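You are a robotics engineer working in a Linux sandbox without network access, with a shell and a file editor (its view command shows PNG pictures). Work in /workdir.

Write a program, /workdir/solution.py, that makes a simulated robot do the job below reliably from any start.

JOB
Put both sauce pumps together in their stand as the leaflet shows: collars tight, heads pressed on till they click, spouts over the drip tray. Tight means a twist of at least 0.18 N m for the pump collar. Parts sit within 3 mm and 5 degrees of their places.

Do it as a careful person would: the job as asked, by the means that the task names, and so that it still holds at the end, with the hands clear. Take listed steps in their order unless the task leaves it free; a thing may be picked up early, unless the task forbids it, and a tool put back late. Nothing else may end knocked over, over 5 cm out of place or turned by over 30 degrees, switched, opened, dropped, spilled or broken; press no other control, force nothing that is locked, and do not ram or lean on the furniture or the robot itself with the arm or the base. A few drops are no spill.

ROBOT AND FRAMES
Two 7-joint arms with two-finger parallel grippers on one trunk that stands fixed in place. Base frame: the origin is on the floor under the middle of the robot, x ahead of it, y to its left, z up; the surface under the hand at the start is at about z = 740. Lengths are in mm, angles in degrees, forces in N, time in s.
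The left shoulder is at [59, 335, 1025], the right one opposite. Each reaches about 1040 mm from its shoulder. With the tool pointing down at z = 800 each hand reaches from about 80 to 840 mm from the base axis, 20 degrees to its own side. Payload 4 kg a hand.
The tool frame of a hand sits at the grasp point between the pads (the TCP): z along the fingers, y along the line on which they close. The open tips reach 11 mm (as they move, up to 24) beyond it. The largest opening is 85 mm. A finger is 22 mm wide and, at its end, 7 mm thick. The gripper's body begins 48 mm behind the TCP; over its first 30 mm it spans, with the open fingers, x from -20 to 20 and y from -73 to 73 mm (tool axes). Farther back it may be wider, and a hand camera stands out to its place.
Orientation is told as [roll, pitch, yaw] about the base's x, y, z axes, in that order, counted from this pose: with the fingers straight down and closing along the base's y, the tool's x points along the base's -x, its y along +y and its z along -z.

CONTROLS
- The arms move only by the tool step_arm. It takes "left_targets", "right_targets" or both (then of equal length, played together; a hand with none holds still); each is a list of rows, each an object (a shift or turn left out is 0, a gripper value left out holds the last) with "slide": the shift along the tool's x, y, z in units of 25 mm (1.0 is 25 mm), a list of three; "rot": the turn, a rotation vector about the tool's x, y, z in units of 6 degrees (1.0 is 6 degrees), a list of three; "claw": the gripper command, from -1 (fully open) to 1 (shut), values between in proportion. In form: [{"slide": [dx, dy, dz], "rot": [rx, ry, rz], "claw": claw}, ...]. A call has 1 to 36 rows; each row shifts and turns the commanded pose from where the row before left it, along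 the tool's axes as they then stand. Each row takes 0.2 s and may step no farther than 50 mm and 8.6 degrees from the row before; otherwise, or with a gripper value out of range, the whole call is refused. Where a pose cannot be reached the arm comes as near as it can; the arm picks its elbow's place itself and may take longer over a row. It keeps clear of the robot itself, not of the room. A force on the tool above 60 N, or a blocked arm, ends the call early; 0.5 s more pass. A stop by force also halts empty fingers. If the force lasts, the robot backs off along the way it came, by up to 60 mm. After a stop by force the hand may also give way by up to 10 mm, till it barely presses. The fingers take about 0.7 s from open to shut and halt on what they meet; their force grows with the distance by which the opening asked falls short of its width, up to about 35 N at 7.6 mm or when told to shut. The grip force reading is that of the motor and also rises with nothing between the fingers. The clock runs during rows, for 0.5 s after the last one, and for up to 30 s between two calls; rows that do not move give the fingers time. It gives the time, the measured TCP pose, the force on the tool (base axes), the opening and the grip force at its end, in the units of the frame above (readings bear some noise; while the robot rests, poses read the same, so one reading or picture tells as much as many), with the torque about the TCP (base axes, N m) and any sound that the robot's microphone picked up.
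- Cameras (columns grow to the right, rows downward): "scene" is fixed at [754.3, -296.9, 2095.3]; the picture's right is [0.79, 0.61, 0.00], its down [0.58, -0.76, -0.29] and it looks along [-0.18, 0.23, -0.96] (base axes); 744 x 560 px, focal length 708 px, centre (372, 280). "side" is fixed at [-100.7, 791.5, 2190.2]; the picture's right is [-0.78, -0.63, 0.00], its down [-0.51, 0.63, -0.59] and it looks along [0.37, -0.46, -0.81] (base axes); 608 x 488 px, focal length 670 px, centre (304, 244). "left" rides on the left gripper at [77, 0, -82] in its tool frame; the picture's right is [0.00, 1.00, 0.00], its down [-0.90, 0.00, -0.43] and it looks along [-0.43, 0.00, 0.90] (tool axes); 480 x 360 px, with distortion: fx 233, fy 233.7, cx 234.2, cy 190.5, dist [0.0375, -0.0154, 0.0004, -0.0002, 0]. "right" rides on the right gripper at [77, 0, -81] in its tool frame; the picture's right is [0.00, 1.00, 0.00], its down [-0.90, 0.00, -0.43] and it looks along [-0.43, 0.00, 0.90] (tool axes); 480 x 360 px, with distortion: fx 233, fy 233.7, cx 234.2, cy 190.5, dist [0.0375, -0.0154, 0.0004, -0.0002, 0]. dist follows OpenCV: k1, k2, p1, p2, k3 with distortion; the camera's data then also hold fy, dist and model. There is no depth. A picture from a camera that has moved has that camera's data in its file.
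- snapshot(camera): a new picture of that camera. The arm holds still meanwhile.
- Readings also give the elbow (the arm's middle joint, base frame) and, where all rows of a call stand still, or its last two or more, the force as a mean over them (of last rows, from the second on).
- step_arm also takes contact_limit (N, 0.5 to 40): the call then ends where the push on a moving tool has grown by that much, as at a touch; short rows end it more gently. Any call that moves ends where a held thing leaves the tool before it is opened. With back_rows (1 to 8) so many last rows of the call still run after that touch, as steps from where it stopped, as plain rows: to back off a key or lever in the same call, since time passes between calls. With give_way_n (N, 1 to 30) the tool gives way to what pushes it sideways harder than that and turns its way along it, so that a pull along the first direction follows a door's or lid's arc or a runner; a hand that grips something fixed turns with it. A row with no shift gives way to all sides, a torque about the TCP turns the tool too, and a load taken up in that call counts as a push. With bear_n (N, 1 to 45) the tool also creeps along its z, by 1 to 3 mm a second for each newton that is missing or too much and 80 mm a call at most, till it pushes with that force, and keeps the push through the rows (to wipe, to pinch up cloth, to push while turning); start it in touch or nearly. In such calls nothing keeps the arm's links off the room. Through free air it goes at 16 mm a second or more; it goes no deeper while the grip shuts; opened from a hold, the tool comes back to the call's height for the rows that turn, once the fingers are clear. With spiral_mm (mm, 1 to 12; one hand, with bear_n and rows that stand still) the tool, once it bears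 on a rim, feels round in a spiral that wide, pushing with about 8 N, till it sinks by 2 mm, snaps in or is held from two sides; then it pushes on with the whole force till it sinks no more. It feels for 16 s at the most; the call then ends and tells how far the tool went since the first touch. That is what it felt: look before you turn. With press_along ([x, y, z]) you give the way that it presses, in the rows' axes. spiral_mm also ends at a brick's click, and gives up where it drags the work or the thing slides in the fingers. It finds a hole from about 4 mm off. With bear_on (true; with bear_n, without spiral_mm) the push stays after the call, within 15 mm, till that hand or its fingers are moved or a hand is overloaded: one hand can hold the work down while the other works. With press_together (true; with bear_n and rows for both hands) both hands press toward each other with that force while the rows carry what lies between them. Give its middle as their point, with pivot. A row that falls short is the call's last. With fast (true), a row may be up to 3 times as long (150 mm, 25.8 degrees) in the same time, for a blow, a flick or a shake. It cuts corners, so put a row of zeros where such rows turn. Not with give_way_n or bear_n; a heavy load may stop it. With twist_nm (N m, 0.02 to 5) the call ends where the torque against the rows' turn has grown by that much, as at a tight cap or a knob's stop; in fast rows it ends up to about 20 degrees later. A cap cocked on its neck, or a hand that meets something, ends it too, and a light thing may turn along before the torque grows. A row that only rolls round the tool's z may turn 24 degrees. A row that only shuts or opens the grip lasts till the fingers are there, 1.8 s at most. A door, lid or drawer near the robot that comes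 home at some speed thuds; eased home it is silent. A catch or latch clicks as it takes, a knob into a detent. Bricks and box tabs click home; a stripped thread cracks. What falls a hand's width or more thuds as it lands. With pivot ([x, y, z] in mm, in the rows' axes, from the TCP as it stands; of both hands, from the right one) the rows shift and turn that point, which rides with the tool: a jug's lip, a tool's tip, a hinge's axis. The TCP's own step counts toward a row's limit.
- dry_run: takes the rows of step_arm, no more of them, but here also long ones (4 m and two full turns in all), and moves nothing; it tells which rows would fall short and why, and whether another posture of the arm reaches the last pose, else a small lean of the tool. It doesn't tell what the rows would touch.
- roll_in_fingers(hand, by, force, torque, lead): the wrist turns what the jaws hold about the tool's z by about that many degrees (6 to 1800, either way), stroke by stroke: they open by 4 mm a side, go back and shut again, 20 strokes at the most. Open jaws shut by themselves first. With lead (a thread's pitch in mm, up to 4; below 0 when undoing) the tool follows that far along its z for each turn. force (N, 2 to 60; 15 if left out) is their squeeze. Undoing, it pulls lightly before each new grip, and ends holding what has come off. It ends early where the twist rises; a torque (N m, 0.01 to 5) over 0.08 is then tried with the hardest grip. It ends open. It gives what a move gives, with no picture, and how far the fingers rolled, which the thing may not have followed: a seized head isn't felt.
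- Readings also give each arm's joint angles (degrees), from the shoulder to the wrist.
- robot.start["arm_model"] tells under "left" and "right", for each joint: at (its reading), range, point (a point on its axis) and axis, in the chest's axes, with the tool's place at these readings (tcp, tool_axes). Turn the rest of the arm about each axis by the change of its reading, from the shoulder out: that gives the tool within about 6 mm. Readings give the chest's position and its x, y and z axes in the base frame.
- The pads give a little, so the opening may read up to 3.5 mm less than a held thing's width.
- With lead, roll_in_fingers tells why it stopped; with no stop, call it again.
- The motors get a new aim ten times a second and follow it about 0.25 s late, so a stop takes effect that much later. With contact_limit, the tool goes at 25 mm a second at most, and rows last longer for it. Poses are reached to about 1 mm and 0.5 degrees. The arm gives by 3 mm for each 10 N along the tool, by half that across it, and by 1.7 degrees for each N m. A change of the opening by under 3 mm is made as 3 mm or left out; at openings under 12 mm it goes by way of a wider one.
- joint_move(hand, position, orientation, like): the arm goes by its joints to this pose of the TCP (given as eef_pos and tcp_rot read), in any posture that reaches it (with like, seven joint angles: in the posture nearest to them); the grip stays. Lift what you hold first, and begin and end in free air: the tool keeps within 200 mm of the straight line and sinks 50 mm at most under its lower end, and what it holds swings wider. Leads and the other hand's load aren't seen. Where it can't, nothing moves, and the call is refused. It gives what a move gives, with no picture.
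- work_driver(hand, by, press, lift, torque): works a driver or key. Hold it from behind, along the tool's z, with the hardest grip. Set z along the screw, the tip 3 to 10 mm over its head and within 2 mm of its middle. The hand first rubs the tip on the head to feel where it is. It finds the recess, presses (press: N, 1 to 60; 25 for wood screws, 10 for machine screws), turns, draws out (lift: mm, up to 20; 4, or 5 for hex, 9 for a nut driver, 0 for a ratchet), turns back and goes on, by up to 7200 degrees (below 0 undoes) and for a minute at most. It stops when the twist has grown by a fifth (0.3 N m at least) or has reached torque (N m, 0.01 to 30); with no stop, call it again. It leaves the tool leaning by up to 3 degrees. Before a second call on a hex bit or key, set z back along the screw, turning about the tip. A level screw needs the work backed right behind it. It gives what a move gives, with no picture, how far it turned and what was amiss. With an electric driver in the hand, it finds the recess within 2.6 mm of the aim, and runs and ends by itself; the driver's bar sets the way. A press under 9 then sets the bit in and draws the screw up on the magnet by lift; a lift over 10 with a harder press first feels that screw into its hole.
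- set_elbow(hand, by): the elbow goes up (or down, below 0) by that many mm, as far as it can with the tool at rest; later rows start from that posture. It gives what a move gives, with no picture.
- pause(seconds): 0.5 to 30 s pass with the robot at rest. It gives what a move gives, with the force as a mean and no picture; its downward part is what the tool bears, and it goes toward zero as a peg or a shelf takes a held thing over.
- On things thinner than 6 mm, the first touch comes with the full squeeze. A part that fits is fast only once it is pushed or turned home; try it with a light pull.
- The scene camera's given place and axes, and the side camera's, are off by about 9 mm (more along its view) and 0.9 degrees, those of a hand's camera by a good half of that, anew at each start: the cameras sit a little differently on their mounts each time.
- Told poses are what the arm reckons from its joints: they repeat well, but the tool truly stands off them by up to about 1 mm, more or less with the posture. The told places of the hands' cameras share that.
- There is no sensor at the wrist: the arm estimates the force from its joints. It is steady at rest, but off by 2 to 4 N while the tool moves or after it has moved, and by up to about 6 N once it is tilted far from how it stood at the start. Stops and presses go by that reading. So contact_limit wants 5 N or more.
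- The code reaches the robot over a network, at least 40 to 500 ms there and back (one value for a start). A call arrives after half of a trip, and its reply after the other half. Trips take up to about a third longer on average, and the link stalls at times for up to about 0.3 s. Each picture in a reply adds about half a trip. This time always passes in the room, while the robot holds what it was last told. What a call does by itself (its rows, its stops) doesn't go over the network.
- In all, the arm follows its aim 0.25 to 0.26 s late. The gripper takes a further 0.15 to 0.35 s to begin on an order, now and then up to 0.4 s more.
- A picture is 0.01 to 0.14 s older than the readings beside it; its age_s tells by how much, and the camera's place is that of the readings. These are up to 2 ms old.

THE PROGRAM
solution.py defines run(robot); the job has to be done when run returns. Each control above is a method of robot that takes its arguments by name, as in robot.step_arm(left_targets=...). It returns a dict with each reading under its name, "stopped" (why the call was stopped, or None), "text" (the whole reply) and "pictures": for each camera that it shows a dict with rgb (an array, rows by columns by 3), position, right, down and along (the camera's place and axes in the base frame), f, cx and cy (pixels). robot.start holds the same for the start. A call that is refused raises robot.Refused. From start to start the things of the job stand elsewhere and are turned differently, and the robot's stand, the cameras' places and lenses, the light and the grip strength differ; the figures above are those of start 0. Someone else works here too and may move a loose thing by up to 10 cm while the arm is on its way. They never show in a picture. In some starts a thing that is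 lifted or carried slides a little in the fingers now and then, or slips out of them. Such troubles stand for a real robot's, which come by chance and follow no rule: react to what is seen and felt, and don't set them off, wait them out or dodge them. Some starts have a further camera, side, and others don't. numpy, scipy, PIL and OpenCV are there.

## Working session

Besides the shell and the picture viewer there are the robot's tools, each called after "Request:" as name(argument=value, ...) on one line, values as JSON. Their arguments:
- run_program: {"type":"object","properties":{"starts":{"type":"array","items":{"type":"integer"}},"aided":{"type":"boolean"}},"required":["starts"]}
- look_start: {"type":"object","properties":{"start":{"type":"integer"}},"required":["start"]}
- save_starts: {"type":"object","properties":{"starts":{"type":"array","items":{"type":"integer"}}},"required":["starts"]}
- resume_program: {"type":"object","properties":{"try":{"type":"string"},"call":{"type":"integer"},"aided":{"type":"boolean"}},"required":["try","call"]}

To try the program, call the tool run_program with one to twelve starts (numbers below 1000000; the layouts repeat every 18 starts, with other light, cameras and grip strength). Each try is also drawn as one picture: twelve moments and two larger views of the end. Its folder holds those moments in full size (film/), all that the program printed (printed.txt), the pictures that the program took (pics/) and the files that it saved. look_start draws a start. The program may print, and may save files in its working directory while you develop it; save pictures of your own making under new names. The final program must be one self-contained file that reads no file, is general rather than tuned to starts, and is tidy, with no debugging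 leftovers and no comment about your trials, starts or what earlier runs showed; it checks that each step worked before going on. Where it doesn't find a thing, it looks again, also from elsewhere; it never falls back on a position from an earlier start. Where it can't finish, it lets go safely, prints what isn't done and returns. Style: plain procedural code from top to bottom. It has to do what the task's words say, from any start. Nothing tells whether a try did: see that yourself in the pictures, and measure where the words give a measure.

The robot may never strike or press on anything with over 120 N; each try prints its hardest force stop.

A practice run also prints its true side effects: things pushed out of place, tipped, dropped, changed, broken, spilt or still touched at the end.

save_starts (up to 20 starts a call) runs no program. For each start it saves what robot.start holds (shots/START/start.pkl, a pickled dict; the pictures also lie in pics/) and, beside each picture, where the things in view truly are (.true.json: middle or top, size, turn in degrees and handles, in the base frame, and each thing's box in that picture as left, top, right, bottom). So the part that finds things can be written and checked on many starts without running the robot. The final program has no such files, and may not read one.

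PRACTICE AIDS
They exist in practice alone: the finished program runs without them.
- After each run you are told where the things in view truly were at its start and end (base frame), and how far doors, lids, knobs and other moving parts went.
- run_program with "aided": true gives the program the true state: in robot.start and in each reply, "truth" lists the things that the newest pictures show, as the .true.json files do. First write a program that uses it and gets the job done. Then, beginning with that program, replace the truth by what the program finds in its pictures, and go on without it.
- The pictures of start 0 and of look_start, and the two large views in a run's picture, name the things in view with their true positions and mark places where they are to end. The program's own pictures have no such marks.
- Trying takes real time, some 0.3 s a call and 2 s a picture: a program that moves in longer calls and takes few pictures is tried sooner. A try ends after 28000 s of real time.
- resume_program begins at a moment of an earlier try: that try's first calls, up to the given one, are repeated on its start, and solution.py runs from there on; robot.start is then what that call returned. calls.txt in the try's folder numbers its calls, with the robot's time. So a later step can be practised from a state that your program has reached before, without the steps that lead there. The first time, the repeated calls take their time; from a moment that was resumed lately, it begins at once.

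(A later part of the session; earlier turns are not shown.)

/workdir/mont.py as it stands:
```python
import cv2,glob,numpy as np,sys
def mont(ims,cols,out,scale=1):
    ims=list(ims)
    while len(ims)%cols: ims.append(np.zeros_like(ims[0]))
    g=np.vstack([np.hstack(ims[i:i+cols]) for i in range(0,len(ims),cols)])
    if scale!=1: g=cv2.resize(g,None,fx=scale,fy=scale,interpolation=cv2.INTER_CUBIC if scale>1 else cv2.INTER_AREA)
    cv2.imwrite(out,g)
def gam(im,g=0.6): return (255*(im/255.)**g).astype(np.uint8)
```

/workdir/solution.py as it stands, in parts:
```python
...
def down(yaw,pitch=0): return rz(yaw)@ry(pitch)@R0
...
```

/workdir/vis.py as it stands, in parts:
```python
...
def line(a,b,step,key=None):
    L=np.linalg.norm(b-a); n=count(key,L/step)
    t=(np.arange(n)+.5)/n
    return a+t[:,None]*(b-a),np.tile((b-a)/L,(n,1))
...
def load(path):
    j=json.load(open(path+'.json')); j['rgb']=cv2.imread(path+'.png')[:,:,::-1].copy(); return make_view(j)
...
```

View /workdir/v/a.png

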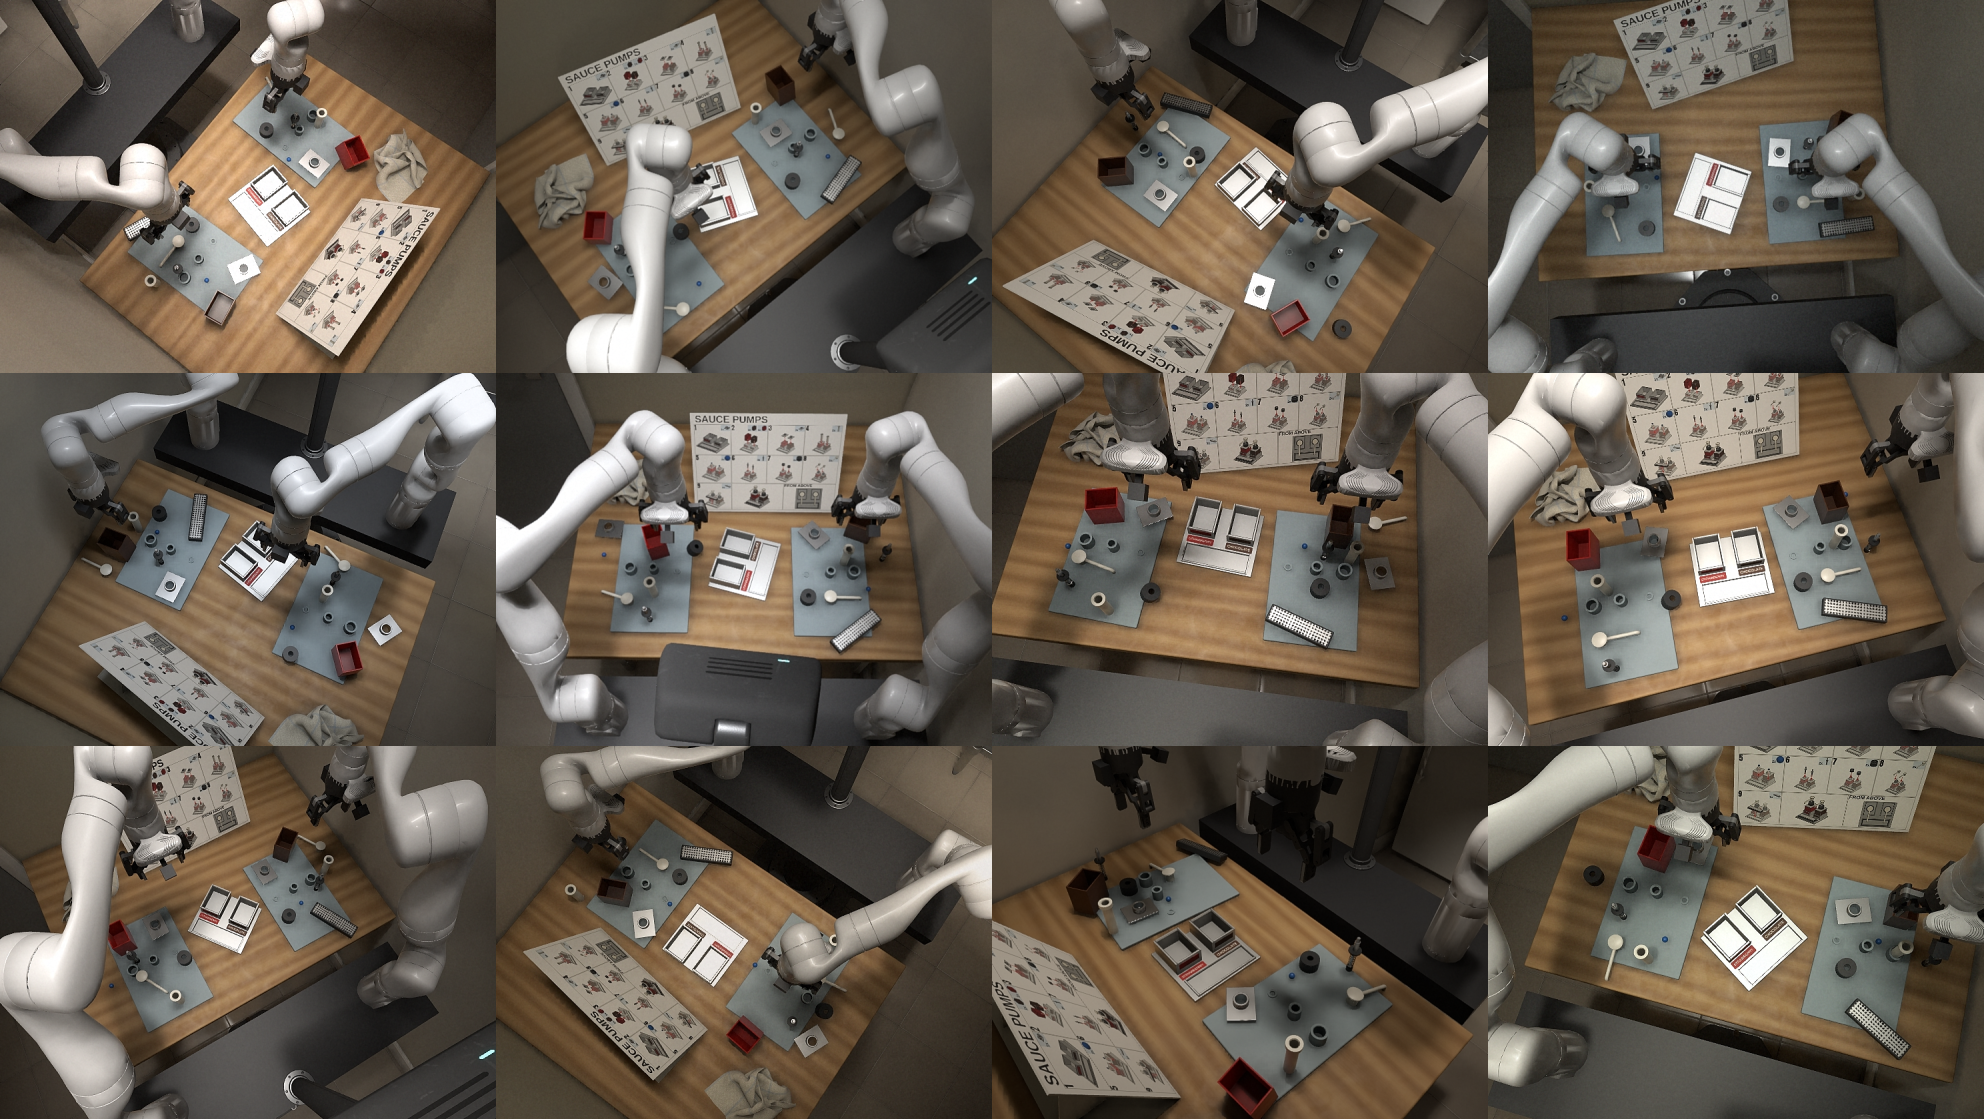

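```bash
cd /workdir && python -c "
import json,glob,pickle,numpy as np
for s in range(18):
    T={}
    for f in glob.glob(f'shots/{s}/pics/*.true.json'):
        for t in json.load(open(f))['things']: T[(t['name'],tuple(t['centre']))]=t
    st=pickle.load(open(f'shots/{s}/start.pkl','rb'))
    print(s,st['left_eef_pos'],st['right_eef_pos'],st['chest position'],[(t['name'][:7],t['centre'],t['size'],t['yaw'],t['tilt']) for k,t in T.items() if not any(n in t['name'] for n in ('jar','barrel','ball','plunger','collar','head','tray'))])
"; rm -f v/a.png; python -c "
from mont import *
ims=[gam(cv2.resize(cv2.imread(f'shots/{s}/pics/000_scene.png'),(744,560),interpolation=cv2.INTER_AREA),.5) for s in (4,5,8,6)]
mont(ims,2,'v/a.png')
"
```

```text
0 [508.3, 192.4, 1024.3] [496.7, -220.0, 1065.0] [0.1, -0.0, 1024.8] [('pump st', [618.0, 5.0, 762.0], [184.0, 166.0, 45.0], -14.0, 0)]
1 [445.2, 114.4, 1049.1] [531.7, -372.4, 1017.0] [0.1, -0.2, 1024.9] [('pump st', [482.0, -4.0, 762.0], [184.0, 166.0, 45.0], -21.0, 0)]
2 [524.3, 142.1, 1016.6] [531.6, -303.5, 988.2] [-0.0, -0.0, 1024.9] [('pump st', [454.0, 11.0, 762.0], [184.0, 166.0, 45.0], -100.0, 0)]
3 [515.1, 174.1, 1018.0] [483.9, -247.7, 1015.9] [-0.2, -0.1, 1024.8] [('pump st', [473.0, 5.0, 762.0], [184.0, 166.0, 45.0], 157.0, 0)]
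4 [451.3, 86.3, 1077.3] [506.0, -370.9, 989.0] [0.1, -0.0, 1024.8] [('pump st', [375.0, 2.0, 762.0], [184.0, 166.0, 45.0], 164.0, 0)]
5 [435.4, 148.4, 1068.9] [469.1, -274.9, 1039.3] [-0.1, -0.1, 1024.8] [('pump st', [485.0, -7.0, 762.0], [184.0, 166.0, 45.0], -15.0, 0)]
6 [453.6, 75.7, 1089.8] [479.1, -256.3, 1050.3] [0.1, -0.0, 1024.8] [('pump st', [511.0, -12.0, 762.0], [184.0, 166.0, 45.0], -95.0, 0)]
7 [524.5, 141.9, 1012.4] [508.5, -366.6, 1002.0] [-0.1, 0.1, 1024.7] [('pump st', [462.0, -23.0, 762.0], [184.0, 166.0, 45.0], -93.0, 0)]
8 [540.6, 56.4, 1071.8] [494.2, -386.0, 1031.1] [-0.1, 0.0, 1024.8] [('pump st', [472.0, -53.0, 762.0], [184.0, 166.0, 45.0], -143.0, 0)]
9 [512.8, 179.7, 987.7] [512.5, -361.0, 988.8] [-0.0, 0.0, 1024.8] [('pump st', [545.0, -57.0, 762.0], [184.0, 166.0, 45.0], -91.0, 0)]
10 [435.5, 146.3, 1071.9] [492.9, -228.6, 1001.8] [-0.2, 0.2, 1024.8] [('pump st', [493.0, -4.0, 762.0], [184.0, 166.0, 45.0], 180.0, 0)]
11 [524.9, 140.6, 992.5] [464.7, -282.1, 1027.0] [0.0, -0.1, 1024.8] [('pump st', [412.0, 2.0, 762.0], [184.0, 166.0, 45.0], -33.0, 0)]
12 [453.5, 77.2, 1084.0] [449.1, -306.3, 1084.8] [0.1, 0.2, 1024.9] [('pump st', [359.0, 2.0, 762.0], [184.0, 166.0, 45.0], -121.0, 0)]
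13 [446.6, 109.3, 1060.2] [462.9, -413.8, 1077.0] [0.1, 0.2, 1024.9] [('pump st', [511.0, -38.0, 762.0], [184.0, 166.0, 45.0], -180.0, 0)]
14 [436.2, 145.0, 1064.6] [487.6, -239.6, 988.3] [0.1, -0.0, 1024.7] [('pump st', [622.0, -3.0, 762.0], [184.0, 166.0, 45.0], 105.0, 0)]
15 [435.9, 147.8, 1057.0] [491.2, -232.3, 1061.2] [0.1, -0.1, 1024.9] [('pump st', [500.0, -1.0, 762.0], [184.0, 166.0, 45.0], -79.0, 0)]
16 [457.2, 55.0, 1017.7] [463.3, -411.7, 1049.6] [-0.1, 0.0, 1024.8] [('pump st', [502.0, -62.0, 762.0], [184.0, 166.0, 45.0], -93.0, 0)]
17 [446.8, 109.2, 1087.2] [487.8, -238.8, 1043.9] [-0.1, -0.0, 1024.6] [('pump st', [558.0, -5.0, 762.0], [184.0, 166.0, 45.0], 167.0, 0)]
```

View /workdir/v/a.png

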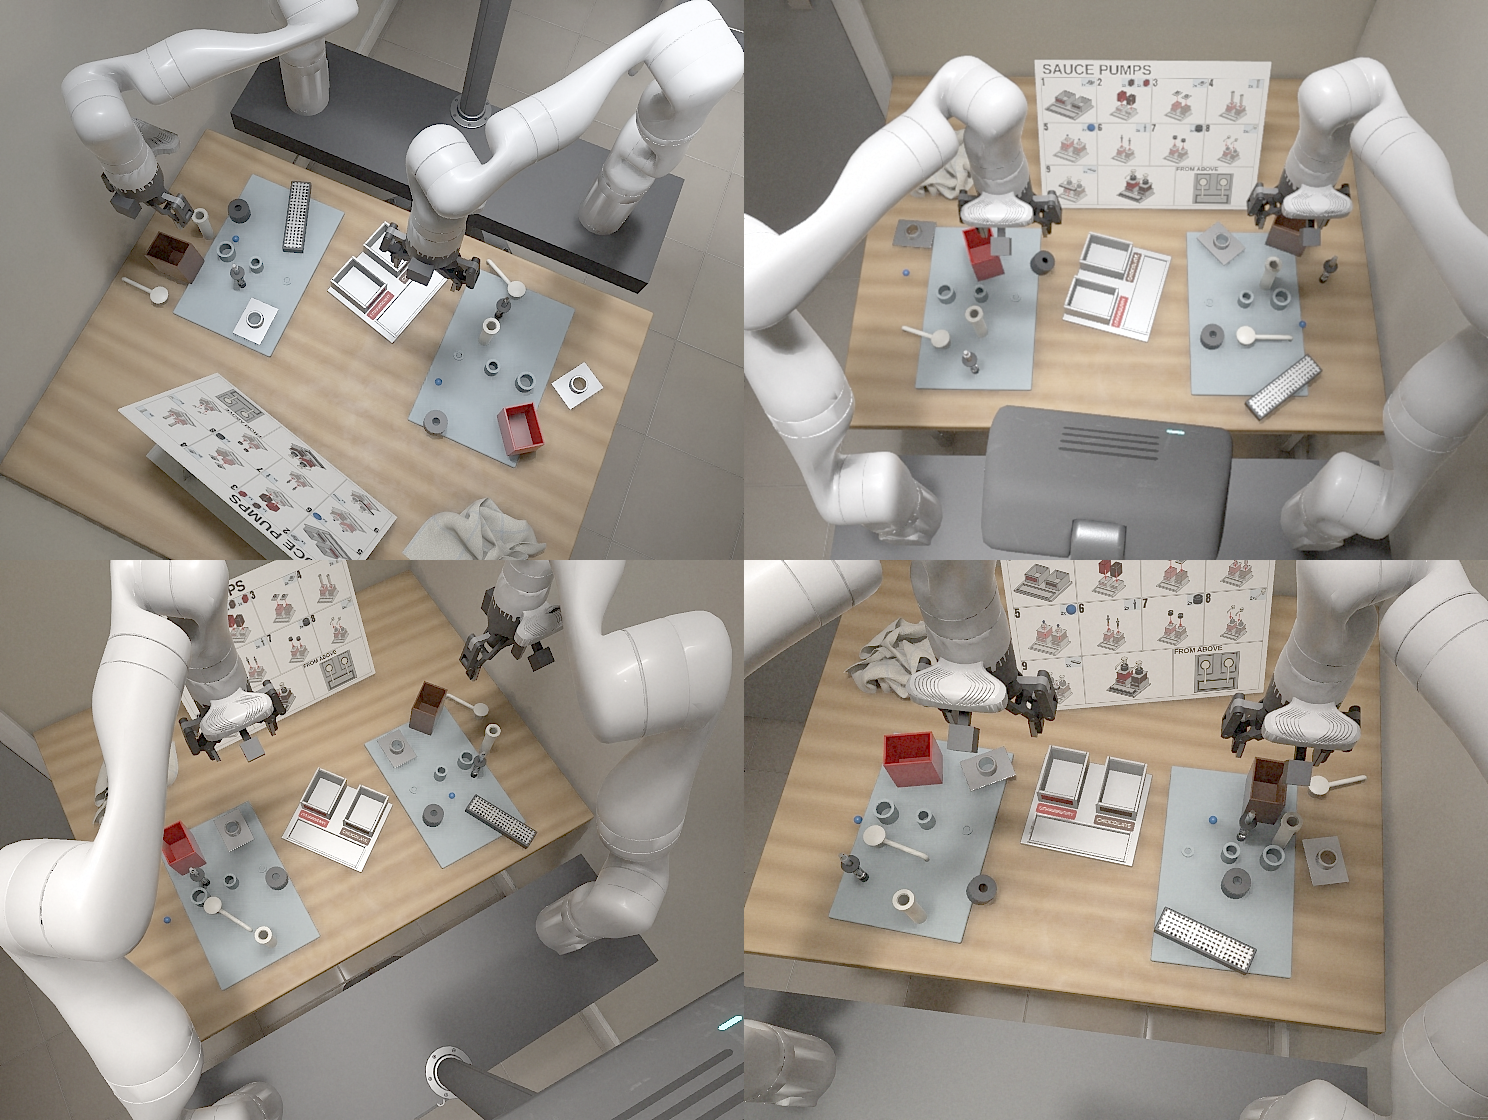

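```bash
cd /workdir && cat > ortho.py <<'E'
import json,cv2,numpy as np
from mont import *
def ortho(path,z,x0,x1,y0,y1,res):
    j=json.load(open(path+'.json')); im=cv2.imread(path+'.png')
    xs=np.arange(x1,x0,-res); ys=np.arange(y1,y0,-res)
    Xg,Yg=np.meshgrid(xs,ys,indexing='ij')
    P=np.stack([Xg,Yg,np.full_like(Xg,z)],-1)-j['position']
    R=np.array([j['right'],j['down'],j['along']]); C=P@R.T
    u=C[...,0]/C[...,2]*j['f']+j['cx']; v=C[...,1]/C[...,2]*j['f']+j['cy']
    o=cv2.remap(im,u.astype(np.float32),v.astype(np.float32),cv2.INTER_LINEAR)
    return gam(o,.6)
if __name__=='__main__':
    ims=[]
    for s,z in ((4,0),(4,740),(0,0),(0,740),(2,0),(2,740),(9,0),(9,740)):
        o=ortho(f'shots/{s}/pics/000_scene',z,-600,1300,-900,900,4.)
        for y in range(-800,900,200): 
            c=int((900-y)/4); cv2.line(o,(c,0),(c,8),(0,255,255)); cv2.putText(o,str(y),(c-12,20),0,.33,(0,255,255))
        for y in (-500,-600): cv2.line(o,(int((900-y)/4),0),(int((900-y)/4),600),(0,255,0) if y==-500 else (255,0,0))
        for x in range(-400,1300,200): cv2.putText(o,str(x),(0,int((1300-x)/4)),0,.33,(0,255,255))
        ims.append(o)
    mont(ims,4,'v/a.png')
E
rm -f v/a.png; python ortho.py
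```

```text
(no output)
```

View /workdir/v/a.png

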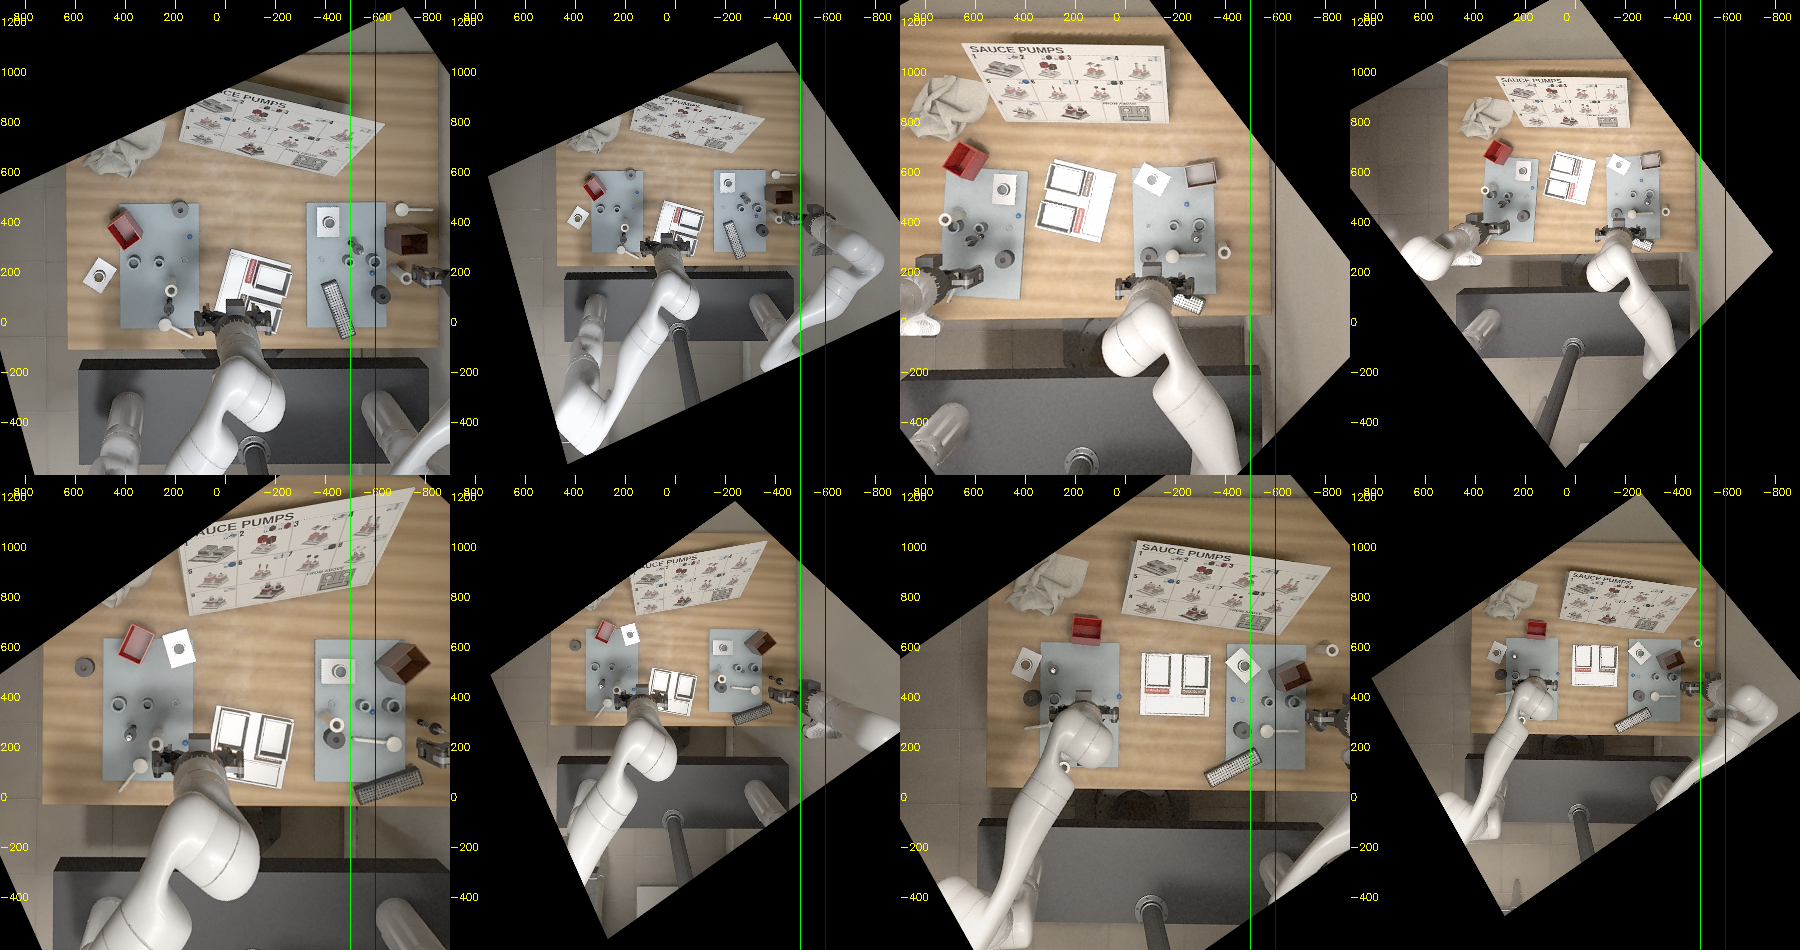

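```bash
cd /workdir
mkdir -p src && python -c "
import pickle
st=pickle.load(open('shots/0/start.pkl','rb'))
print(st.keys())
for h in ('left','right'):
    m=st['arm_model'][h]
    print(h, m if not isinstance(m,dict) else {k:v for k,v in m.items()})
print(st['pictures']['left'].keys())
"
cat > src/a_base.py <<'E'
"""Assembles the two sauce pumps in their stand, in the order of the leaflet.

Parts are found and measured by fitting their outlines to pictures of the hand cameras.
Lengths are in mm, angles in degrees; a pose is a 4 x 4 matrix in the base frame.
"""
import itertools

import cv2
import numpy as np
from scipy.spatial import cKDTree
from scipy.spatial.transform import Rotation

X, Y, Z = np.eye(3)
inv = np.linalg.inv
norm = np.linalg.norm

HANDS = ('left', 'right')
SIDE = {'left': 1, 'right': -1}
OTHER = {'left': 'right', 'right': 'left'}
TABLE = 740.0


# ---------------------------------------------------------------- poses

def unit(v):
    return v / (norm(v, axis=-1, keepdims=True) + 1e-12)


def shift(x=0.0, y=0.0, z=0.0):
    T = np.eye(4)
    T[:3, 3] = x, y, z
    return T


def turn(axis, degrees):
    T = np.eye(4)
    T[:3, :3] = Rotation.from_rotvec(np.radians(degrees) * np.asarray(axis, float)).as_matrix()
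    return T


def frame(x_axis, z_axis, origin):
    T = shift(*origin)
    T[:3, :3] = np.stack([x_axis, np.cross(z_axis, x_axis), z_axis], 1)
    return T


def nudge(d):
    """The pose of a small motion: three shifts, then a rotation vector in degrees."""
    return shift(*d[:3]) @ turn(d[3:], 1)


def motion(T):
    """The inverse of nudge."""
    return np.r_[T[:3, 3], Rotation.from_matrix(T[:3, :3]).as_rotvec(degrees=True)]


def apply(T, points):
    return points @ T[:3, :3].T + T[:3, 3]


def angle(a, b):
    return np.degrees(np.arccos(np.clip(unit(a) @ unit(b), -1, 1)))


DOWN = turn(Y, 180)

E
cat > src/b_arm.py <<'E'
# ---------------------------------------------------------------- arms

robot = None
reading = {}    # the newest readings
aim = {}        # the pose that each hand has been told to take


def call(name, **arguments):
    reading.update(getattr(robot, name)(**arguments))
    return reading


def tool(hand):
    T = shift(*reading[hand + '_eef_pos'])
    T[:3, :3] = Rotation.from_euler('xyz', reading[hand + '_tcp_rot'], degrees=True).as_matrix()
    return T @ DOWN


def forearm(hand, point, along):
    """Wrist, stretch of the arm and direction of the forearm, with the elbow up and a little out."""
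    shoulder = np.array([59, 335 * SIDE[hand], 1025])
    wrist = point - 309.5 * along
    stretch = norm(wrist - shoulder)
    out = unit(wrist - shoulder)
    up = Z + 0.25 * SIDE[hand] * Y
    ahead = min((421 ** 2 - 314.5 ** 2 + stretch ** 2) / (2 * stretch), 420)
    elbow = shoulder + ahead * out + np.sqrt(421 ** 2 - ahead ** 2) * unit(up - (up @ out) * out)
    return wrist, stretch, unit(wrist - elbow)


def wrist_roll(hand, T):
    hinge = np.cross(forearm(hand, T[:3, 3], T[:3, 2])[2], T[:3, 2]) @ T[:3, :3]
    return -np.degrees(np.arctan2(hinge[0], -hinge[1]))* -1 if False else (90 - np.degrees(np.arctan2(hinge[1], hinge[0]))) % 360 - 180


def pose_with_roll(hand, point, along, roll):
    hinge = unit(np.cross(forearm(hand, point, along)[2], along))
    return frame(hinge, along, point) @ turn(Z, roll + 90)


def rows_through(start, poses, step=40.0, swing=8.0):
    rows = []
    for goal in poses:
        d = motion(inv(start) @ goal)
        count = int(max(1, np.ceil(norm(d[:3]) / step), np.ceil(norm(d[3:]) / swing)))
        for i in range(count):
            slide = d[:3] @ turn(d[3:], i / count)[:3, :3] / count
            rows.append({'slide': (slide / 25).tolist(), 'rot': (d[3:] / count / 6).tolist()})
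        start = goal
    return rows


def move(hand, *poses, step=40.0, **options):
    """Goes through the poses on straight lines; returns why the arm stopped early, or None."""
    rows = rows_through(aim[hand], poses, step) + [{}]
    for i in range(0, len(rows), 36):
        stopped = call('step_arm', **{hand + '_targets': rows[i:i + 36]}, **options)['stopped']
        if stopped:
            break
    error = motion(inv(poses[-1]) @ tool(hand))
    if stopped or 'bear_n' in options or norm(error[:3]) > 3 or norm(error[3:]) > 2:
        aim[hand] = tool(hand)
    else:
        aim[hand] = poses[-1] @ nudge(0.3 * error)
    return stopped


def sweep(hand, start, goal):
    """Poses on the straight way to a goal, turning the way round that the wrist allows."""
    rolls = wrist_roll(hand, start), wrist_roll(hand, goal)
    if start is aim[hand]:
        true = SIDE[hand] * reading[hand + '_joint angles'][6]
        rolls = rolls[0] + 360 * round((true - rolls[0]) / 360), rolls[1]
    count = int(1 + max(norm(goal[:3, 3] - start[:3, 3]) / 36, abs(rolls[1] - rolls[0]) / 6.5,
                        angle(start[:3, 2], goal[:3, 2]) / 5))
    return [pose_with_roll(hand, start[:3, 3] * (1 - t) + goal[:3, 3] * t,
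                           unit(start[:3, 2] * (1 - t) + goal[:3, 2] * t), rolls[0] * (1 - t) + rolls[1] * t)
            for t in np.arange(1, count + 1) / count]

E
sed -i 's/    return -np.degrees(np.arctan2(hinge\[0\], -hinge\[1\]))\* -1 if False else (90/    return (90/' src/b_arm.py
cat > dev.py <<'E'


# ======== development wrapper
import pickle, time as _time
_run = run
LOG = []
def _wrap(rb):
    class W:
        start = rb.start
        Refused = rb.Refused
        def __getattr__(self, name):
            def f(**kw):
                r = getattr(rb, name)(**kw)
                LOG.append((name, kw, {k: ({c: {a: b for a, b in p.items() if a != 'rgb'} for c, p in v.items()} if k == 'pictures' else v) for k, v in r.items()}))
                return r
            return f
    return W()
def run(rb):
    t0 = _time.time()
    LOG.append(('start', {}, {k: v for k, v in rb.start.items() if k != 'pictures'}))
    try:
        _run(_wrap(rb))
    finally:
        pickle.dump(LOG, open('log.pkl', 'wb'))
        print('real', round(_time.time() - t0), 'cpu', round(_time.process_time()), 'calls', len(LOG))
E
cat > rec.py <<'E'
def camera_over(x, y, z, yaw, lean):
    """Tool pose with the camera at a point; lean 25.5 makes it look straight down."""
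    return shift(x, y, z) @ turn(Z, yaw) @ turn(Y, lean) @ DOWN @ shift(-77, 0, 82)


def go(hand, T):
    s = move(hand, *sweep(hand, aim[hand], T))
    e = motion(inv(T) @ tool(hand))
    w, st, f = forearm(hand, T[:3, 3], T[:3, 2])
    q = reading[hand + '_joint angles']
    print(hand, T[:3, 3].round(), 'err', norm(e[:3]).round(1), norm(e[3:]).round(1), 'roll', round(wrist_roll(hand, T)), q[6] * SIDE[hand], 'bend', round(angle(f, T[:3, 2])), q[5], 'elb', (w - 314.5 * f).round(), reading[hand + '_elbow'], s or '')


def run(rb):
    global robot
    robot = rb
    reading.update(rb.start)
    for h in HANDS:
        aim[h] = tool(h)
    st = [t for t in rb.start['truth'] if 'stand' in t['name']][0]['centre']
    park = lambda h: camera_over(450, 380 * SIDE[h], 1100, 180, 0)
    go('right', park('right'))
    for h in HANDS:
        s = SIDE[h]
        go(h, camera_over(540, 20 * s, 1100, 180, 15)); rb.snapshot(camera=h)
        for yaw, lean, dx, dy, z in ((180, 0, 100, 0, 1000), (90 * s, 0, 0, -110 * s, 1000), (-90 * s, 30, 0, 20 * s, 1020)):
            go(h, camera_over(min(st[0] + dx, 640), st[1] + dy, z, yaw, lean)); rb.snapshot(camera=h)
        for x, y, yaw, lean in ((500, 160, 180, 0), (620, 170, 180, 25), (620, 360, 180, 25), (500, 380, 180, 0), (380, 270, 90 * s, 20)):
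            go(h, camera_over(x, y * s, 1040, yaw, lean)); rb.snapshot(camera=h)
        go(h, park(h))
    rb.snapshot(camera='scene')
    r = rb.dry_run(left_targets=[{'slide': [10, 0, 0]}, {'slide': [14, 0, 0]}, {'slide': [-24, 0, 0]}, {'rot': [0, 0, 20]}, {'rot': [0, 0, 20]}])
    print(r)
    r = rb.dry_run(left_targets=[{'slide': [4, 0, 0]}])
    print(r)
E
cat src/a_base.py src/b_arm.py rec.py dev.py > solution.py; python -c "
from solution import *
import solution as s
T=shift(508,192,1024)@DOWN
print(wrist_roll('left',T), pose_with_roll('left',T[:3,3],T[:3,2],wrist_roll('left',T)).round(3))
T=shift(497,-220,1065)@DOWN
print(wrist_roll('right',T))
"
```

```text
dict_keys(['stopped', 'text', 'time', 'left_eef_pos', 'left_tcp_rot', 'left_contact_force', 'left_torque', 'left_width', 'left_grasp_force', 'left_joint angles', 'left_elbow', 'right_eef_pos', 'right_tcp_rot', 'right_contact_force', 'right_torque', 'right_width', 'right_grasp_force', 'right_joint angles', 'right_elbow', 'chest position', 'chest axes', 'pictures', 'arm_model'])
left {'at': [-9.87, 29.21, -43.99, 80.32, 20.31, 78.47, 145.46], 'range': [[-175.0, 175.0], [-126.0, 126.0], [-175.0, 175.0], [2.0, 145.0], [-175.0, 175.0], [-117.0, 117.0], [-175.0, 175.0]], 'point': [[60.0, 330.0, -128.4], [59.1, 335.3, 0.0], [159.1, 359.2, 183.6], [257.3, 371.6, 369.4], [422.7, 250.9, 330.0], [508.2, 192.0, 308.9], [508.3, 192.0, 141.4]], 'axis': [[0.0, 0.0, -1.0], [-0.1715, 0.9852, 0.0], [0.4808, 0.0837, 0.8728], [0.4738, 0.8128, -0.339], [0.8081, -0.5543, -0.1994], [0.5658, 0.8245, 0.0013], [0.0013, 0.0007, -1.0]], 'slides': [False, False, False, False, False, False, False], 'tcp': [508.5, 192.1, -0.6], 'tool_axes': [[-1.0, -0.0013, -0.0013], [-0.0013, 1.0, 0.0007], [0.0013, 0.0007, -1.0]]}
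right {'at': [-22.71, 31.41, -63.6, 77.97, 27.92, 87.11, 141.51], 'range': [[-175.0, 175.0], [-126.0, 126.0], [-175.0, 175.0], [2.0, 145.0], [-175.0, 175.0], [-117.0, 117.0], [-175.0, 175.0]], 'point': [[60.0, -330.0, -128.4], [57.9, -335.0, 0.0], [156.6, -383.2, 179.6], [254.3, -421.0, 362.1], [413.7, -286.6, 354.9], [496.2, -220.5, 349.7], [496.5, -220.3, 182.3]], 'axis': [[0.0, 0.0, 1.0], [0.386, 0.9225, 0.0], [-0.4807, 0.2011, -0.8535], [-0.5336, 0.7052, 0.4668], [-0.7807, -0.623, 0.0487], [-0.6238, 0.7816, -0.001], [-0.002, -0.0003, 1.0]], 'slides': [False, False, False, False, False, False, False], 'tcp': [496.8, -220.3, 40.2], 'tool_axes': [[-1.0, -0.0018, -0.002], [-0.0018, 1.0, 0.0003], [0.002, 0.0003, -1.0]]}
dict_keys(['position', 'right', 'down', 'along', 'f', 'cx', 'cy', 'fy', 'dist', 'model', 'age_s', 'rgb'])
150.8853409474051 [[-1.000e+00 -0.000e+00  0.000e+00  5.080e+02]
 [-0.000e+00  1.000e+00  0.000e+00  1.920e+02]
 [-0.000e+00 -0.000e+00 -1.000e+00  1.024e+03]
 [ 0.000e+00  0.000e+00  0.000e+00  1.000e+00]]
-153.54569466724544
```

Request:
run_program(starts=[18,19], aided=true)

```text
start 18: the program ran to its end; ended at 75 s after 42 calls; force stops 0; side effects: none; picture: runs/011_start18/film.png
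truly, at the start (base frame, mm): pump stand middle [618.0, 5.0, 762.0], turned -14.0 degrees; strawberry jar middle [723.0, 271.0, 787.0], turned -119.0 degrees; jar lid middle [650.0, 187.0, 762.0], turned -94.0 degrees; pump barrel middle [587.0, 297.0, 796.0], turned 16.0 degrees; valve ball middle [582.0, 152.0, 757.0], turned -77.0 degrees; pump plunger middle [530.0, 249.0, 801.0], turned 32.0 degrees; chocolate jar middle [684.0, -311.0, 789.0], turned -172.0 degrees; jar lid middle [670.0, -189.0, 762.0], turned -29.0 degrees; pump barrel middle [498.0, -366.0, 786.0], turned 42.0 degrees; valve ball middle [606.0, -275.0, 757.0], turned 2.0 degrees; pump plunger middle [532.0, -299.0, 801.0], turned 90.0 degrees; drip tray middle [374.0, -245.0, 759.0], turned -113.0 degrees; pump collar middle [475.0, 186.0, 763.0], turned -94.0 degrees; pump head middle [406.0, 311.0, 760.0], turned -121.0 degrees; pump collar middle [477.0, -178.0, 763.0], turned -89.0 degrees; pump head middle [478.0, -274.0, 763.0], turned 1.0 degrees
truly, at the end (base frame, mm): pump stand middle [618.0, 5.0, 762.0], turned -14.0 degrees; strawberry jar middle [723.0, 271.0, 787.0], turned -119.0 degrees; jar lid middle [650.0, 187.0, 762.0], turned -94.0 degrees; pump barrel middle [587.0, 297.0, 796.0], turned 16.0 degrees; valve ball middle [582.0, 152.0, 757.0], turned -77.0 degrees; pump plunger middle [530.0, 249.0, 801.0], turned 32.0 degrees; chocolate jar middle [684.0, -311.0, 789.0], turned -172.0 degrees; jar lid middle [670.0, -189.0, 762.0], turned -29.0 degrees; pump barrel middle [498.0, -366.0, 786.0], turned 42.0 degrees; valve ball middle [606.0, -275.0, 757.0], turned 2.0 degrees; pump plunger middle [532.0, -299.0, 801.0], turned 90.0 degrees; drip tray middle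 [374.0, -245.0, 759.0], turned -113.0 degrees; pump collar middle [475.0, 186.0, 763.0], turned -94.0 degrees; pump head middle [406.0, 311.0, 760.0], turned -121.0 degrees; pump collar middle [477.0, -178.0, 763.0], turned -89.0 degrees; pump head middle [478.0, -274.0, 763.0], turned 1.0 degrees
74.0, 763.0], 'size': [34.0, 106.0, 27.0], 'yaw': 1.0, 'tilt': 0, 'foot_top_z': [750.0, 777.0]}], 'pictures': {}}
{'stopped': None, 'text': 'every row is in reach', 'every row is in reach': '', 'truth': [{'name': 'pump stand', 'centre': [618.0, 5.0, 762.0], 'size': [184.0, 166.0, 45.0], 'yaw': -14.0, 'tilt': 0, 'foot_top_z': [740.0, 785.0]}, {'name': 'strawberry jar', 'centre': [723.0, 271.0, 787.0], 'size': [54.0, 74.0, 78.0], 'yaw': -119.0, 'tilt': 11, 'foot_top_z': [740.0, 833.0]}, {'name': 'jar lid', 'centre': [650.0, 187.0, 762.0], 'size': [58.0, 78.0, 24.0], 'yaw': -94.0, 'tilt': 0, 'foot_top_z': [750.0, 774.0]}, {'name': 'pump barrel', 'centre': [587.0, 297.0, 796.0], 'size': [30.0, 29.0, 93.0], 'yaw': 16.0, 'tilt': 0, 'foot_top_z': [750.0, 843.0]}, {'name': 'valve ball', 'centre': [582.0, 152.0, 757.0], 'size': [14.0, 14.0, 14.0], 'yaw': -77.0, 'tilt': 0, 'foot_top_z': [750.0, 764.0]}, {'name': 'pump plunger', 'centre': [530.0, 249.0, 801.0], 'size': [27.0, 27.0, 102.0], 'yaw': 32.0, 'tilt': 0, 'foot_top_z': [750.0, 852.0]}, {'name': 'chocolate jar', 'centre': [684.0, -311.0, 789.0], 'size': [54.0, 74.0, 78.0], 'yaw': -172.0, 'tilt': 0, 'foot_top_z': [750.0, 828.0]}, {'name': 'jar lid', 'centre': [670.0, -189.0, 762.0], 'size': [58.0, 78.0, 24.0], 'yaw': -29.0, 'tilt': 0, 'foot_top_z': [750.0, 774.0]}, {'name': 'pump barrel', 'centre': [498.0, -366.0, 786.0], 'size': [30.0, 29.0, 93.0], 'yaw': 42.0, 'tilt': 0, 'foot_top_z': [740.0, 833.0]}, {'name': 'valve ball', 'centre':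 [606.0, -275.0, 757.0], 'size': [14.0, 14.0, 14.0], 'yaw': 2.0, 'tilt': 0, 'foot_top_z': [750.0, 764.0]}, {'name': 'pump plunger', 'centre': [532.0, -299.0, 801.0], 'size': [27.0, 27.0, 102.0], 'yaw': 90.0, 'tilt': 0, 'foot_top_z': [750.0, 852.0]}, {'name': 'drip tray', 'centre': [374.0, -245.0, 759.0], 'size': [150.0, 41.0, 19.0], 'yaw': -113.0, 'tilt': 0, 'foot_top_z': [750.0, 769.0]}, {'name': 'pump collar', 'centre': [475.0, 186.0, 763.0], 'size': [42.0, 42.0, 27.0], 'yaw': -94.0, 'tilt': 0, 'foot_top_z': [750.0, 777.0]}, {'name': 'pump head', 'centre': [406.0, 311.0, 760.0], 'size': [34.0, 106.0, 27.0], 'yaw': -121.0, 'tilt': 7, 'foot_top_z': [740.0, 780.0]}, {'name': 'pump collar', 'centre': [477.0, -178.0, 763.0], 'size': [42.0, 42.0, 27.0], 'yaw': -89.0, 'tilt': 0, 'foot_top_z': [750.0, 777.0]}, {'name': 'pump head', 'centre': [478.0, -274.0, 763.0], 'size': [34.0, 106.0, 27.0], 'yaw': 1.0, 'tilt': 0, 'foot_top_z': [750.0, 777.0]}], 'pictures': {}}
real 29 cpu 1 calls 43

start 19: the program ran to its end; ended at 83 s after 42 calls; force stops 0; side effects: none; picture: runs/011_start19/film.png
truly, at the start (base frame, mm): pump stand middle [482.0, -4.0, 762.0], turned -21.0 degrees; strawberry jar middle [595.0, 313.0, 789.0], turned 51.0 degrees; jar lid middle [476.0, 385.0, 754.0], turned -77.0 degrees; pump barrel middle [655.0, 156.0, 753.0], turned -111.0 degrees; valve ball middle [318.0, 193.0, 757.0], turned -103.0 degrees; pump plunger middle [507.0, 301.0, 801.0], turned -19.0 degrees; chocolate jar middle [619.0, -333.0, 787.0], turned 82.0 degrees; jar lid middle [523.0, -239.0, 762.0], turned -4.0 degrees; pump barrel middle [589.0, -216.0, 796.0], turned 156.0 degrees; valve ball middle [375.0, -308.0, 757.0], turned -54.0 degrees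; pump plunger middle [435.0, -241.0, 801.0], turned 28.0 degrees; drip tray middle [300.0, -291.0, 759.0], turned -75.0 degrees; pump collar middle [458.0, 147.0, 763.0], turned -169.0 degrees; pump head middle [315.0, 290.0, 763.0], turned 136.0 degrees; pump collar middle [380.0, -180.0, 763.0], turned -90.0 degrees; pump head middle [440.0, -390.0, 753.0], turned 65.0 degrees
truly, at the end (base frame, mm): pump stand middle [482.0, -4.0, 762.0], turned -21.0 degrees; strawberry jar middle [595.0, 313.0, 789.0], turned 51.0 degrees; jar lid middle [476.0, 385.0, 754.0], turned -77.0 degrees; pump barrel middle [655.0, 156.0, 753.0], turned -111.0 degrees; valve ball middle [318.0, 193.0, 757.0], turned -103.0 degrees; pump plunger middle [507.0, 301.0, 801.0], turned -19.0 degrees; chocolate jar middle [619.0, -333.0, 787.0], turned 82.0 degrees; jar lid middle [523.0, -239.0, 762.0], turned -4.0 degrees; pump barrel middle [589.0, -216.0, 796.0], turned 156.0 degrees; valve ball middle [375.0, -308.0, 757.0], turned -54.0 degrees; pump plunger middle [435.0, -241.0, 801.0], turned 28.0 degrees; drip tray middle [300.0, -291.0, 759.0], turned -75.0 degrees; pump collar middle [458.0, 147.0, 763.0], turned -169.0 degrees; pump head middle [315.0, 290.0, 763.0], turned 136.0 degrees; pump collar middle [380.0, -180.0, 763.0], turned -90.0 degrees; pump head middle [440.0, -390.0, 753.0], turned 65.0 degrees
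 753.0], 'size': [34.0, 106.0, 27.0], 'yaw': 65.0, 'tilt': 0, 'foot_top_z': [740.0, 767.0]}], 'pictures': {}}
{'stopped': None, 'text': 'every row is in reach', 'every row is in reach': '', 'truth': [{'name': 'pump stand', 'centre': [482.0, -4.0, 762.0], 'size': [184.0, 166.0, 45.0], 'yaw': -21.0, 'tilt': 0, 'foot_top_z': [740.0, 785.0]}, {'name': 'strawberry jar', 'centre': [595.0, 313.0, 789.0], 'size': [54.0, 74.0, 78.0], 'yaw': 51.0, 'tilt': 0, 'foot_top_z': [750.0, 828.0]}, {'name': 'jar lid', 'centre': [476.0, 385.0, 754.0], 'size': [58.0, 78.0, 24.0], 'yaw': -77.0, 'tilt': 5, 'foot_top_z': [740.0, 768.0]}, {'name': 'pump barrel', 'centre': [655.0, 156.0, 753.0], 'size': [30.0, 29.0, 93.0], 'yaw': -111.0, 'tilt': 87, 'foot_top_z': [730.0, 775.0]}, {'name': 'valve ball', 'centre': [318.0, 193.0, 757.0], 'size': [14.0, 14.0, 14.0], 'yaw': -103.0, 'tilt': 0, 'foot_top_z': [750.0, 764.0]}, {'name': 'pump plunger', 'centre': [507.0, 301.0, 801.0], 'size': [27.0, 27.0, 102.0], 'yaw': -19.0, 'tilt': 0, 'foot_top_z': [750.0, 852.0]}, {'name': 'chocolate jar', 'centre': [619.0, -333.0, 787.0], 'size': [54.0, 74.0, 78.0], 'yaw': 82.0, 'tilt': 13, 'foot_top_z': [740.0, 834.0]}, {'name': 'jar lid', 'centre': [523.0, -239.0, 762.0], 'size': [58.0, 78.0, 24.0], 'yaw': -4.0, 'tilt': 0, 'foot_top_z': [750.0, 774.0]}, {'name': 'pump barrel', 'centre': [589.0, -216.0, 796.0], 'size': [30.0, 29.0, 93.0], 'yaw': 156.0, 'tilt': 0, 'foot_top_z': [750.0, 843.0]}, {'name': 'valve ball', 'centre': [375.0, -308.0, 757.0], 'size': [14.0, 14.0, 14.0], 'yaw': -54.0, 'tilt': 0, 'foot_top_z': [750.0, 764.0]}, {'name': 'pump plunger', 'centre': [435.0, -241.0, 801.0], 'size': [27.0, 27.0, 102.0], 'yaw': 28.0, 'tilt': 0, 'foot_top_z': [750.0, 852.0]}, {'name': 'drip tray', 'centre': [300.0, -291.0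, 759.0], 'size': [150.0, 41.0, 19.0], 'yaw': -75.0, 'tilt': 0, 'foot_top_z': [750.0, 769.0]}, {'name': 'pump collar', 'centre': [458.0, 147.0, 763.0], 'size': [42.0, 42.0, 27.0], 'yaw': -169.0, 'tilt': 0, 'foot_top_z': [750.0, 777.0]}, {'name': 'pump head', 'centre': [315.0, 290.0, 763.0], 'size': [34.0, 106.0, 27.0], 'yaw': 136.0, 'tilt': 0, 'foot_top_z': [750.0, 777.0]}, {'name': 'pump collar', 'centre': [380.0, -180.0, 763.0], 'size': [42.0, 42.0, 27.0], 'yaw': -90.0, 'tilt': 0, 'foot_top_z': [750.0, 777.0]}, {'name': 'pump head', 'centre': [440.0, -390.0, 753.0], 'size': [34.0, 106.0, 27.0], 'yaw': 65.0, 'tilt': 0, 'foot_top_z': [740.0, 767.0]}], 'pictures': {}}
real 30 cpu 1 calls 43
```

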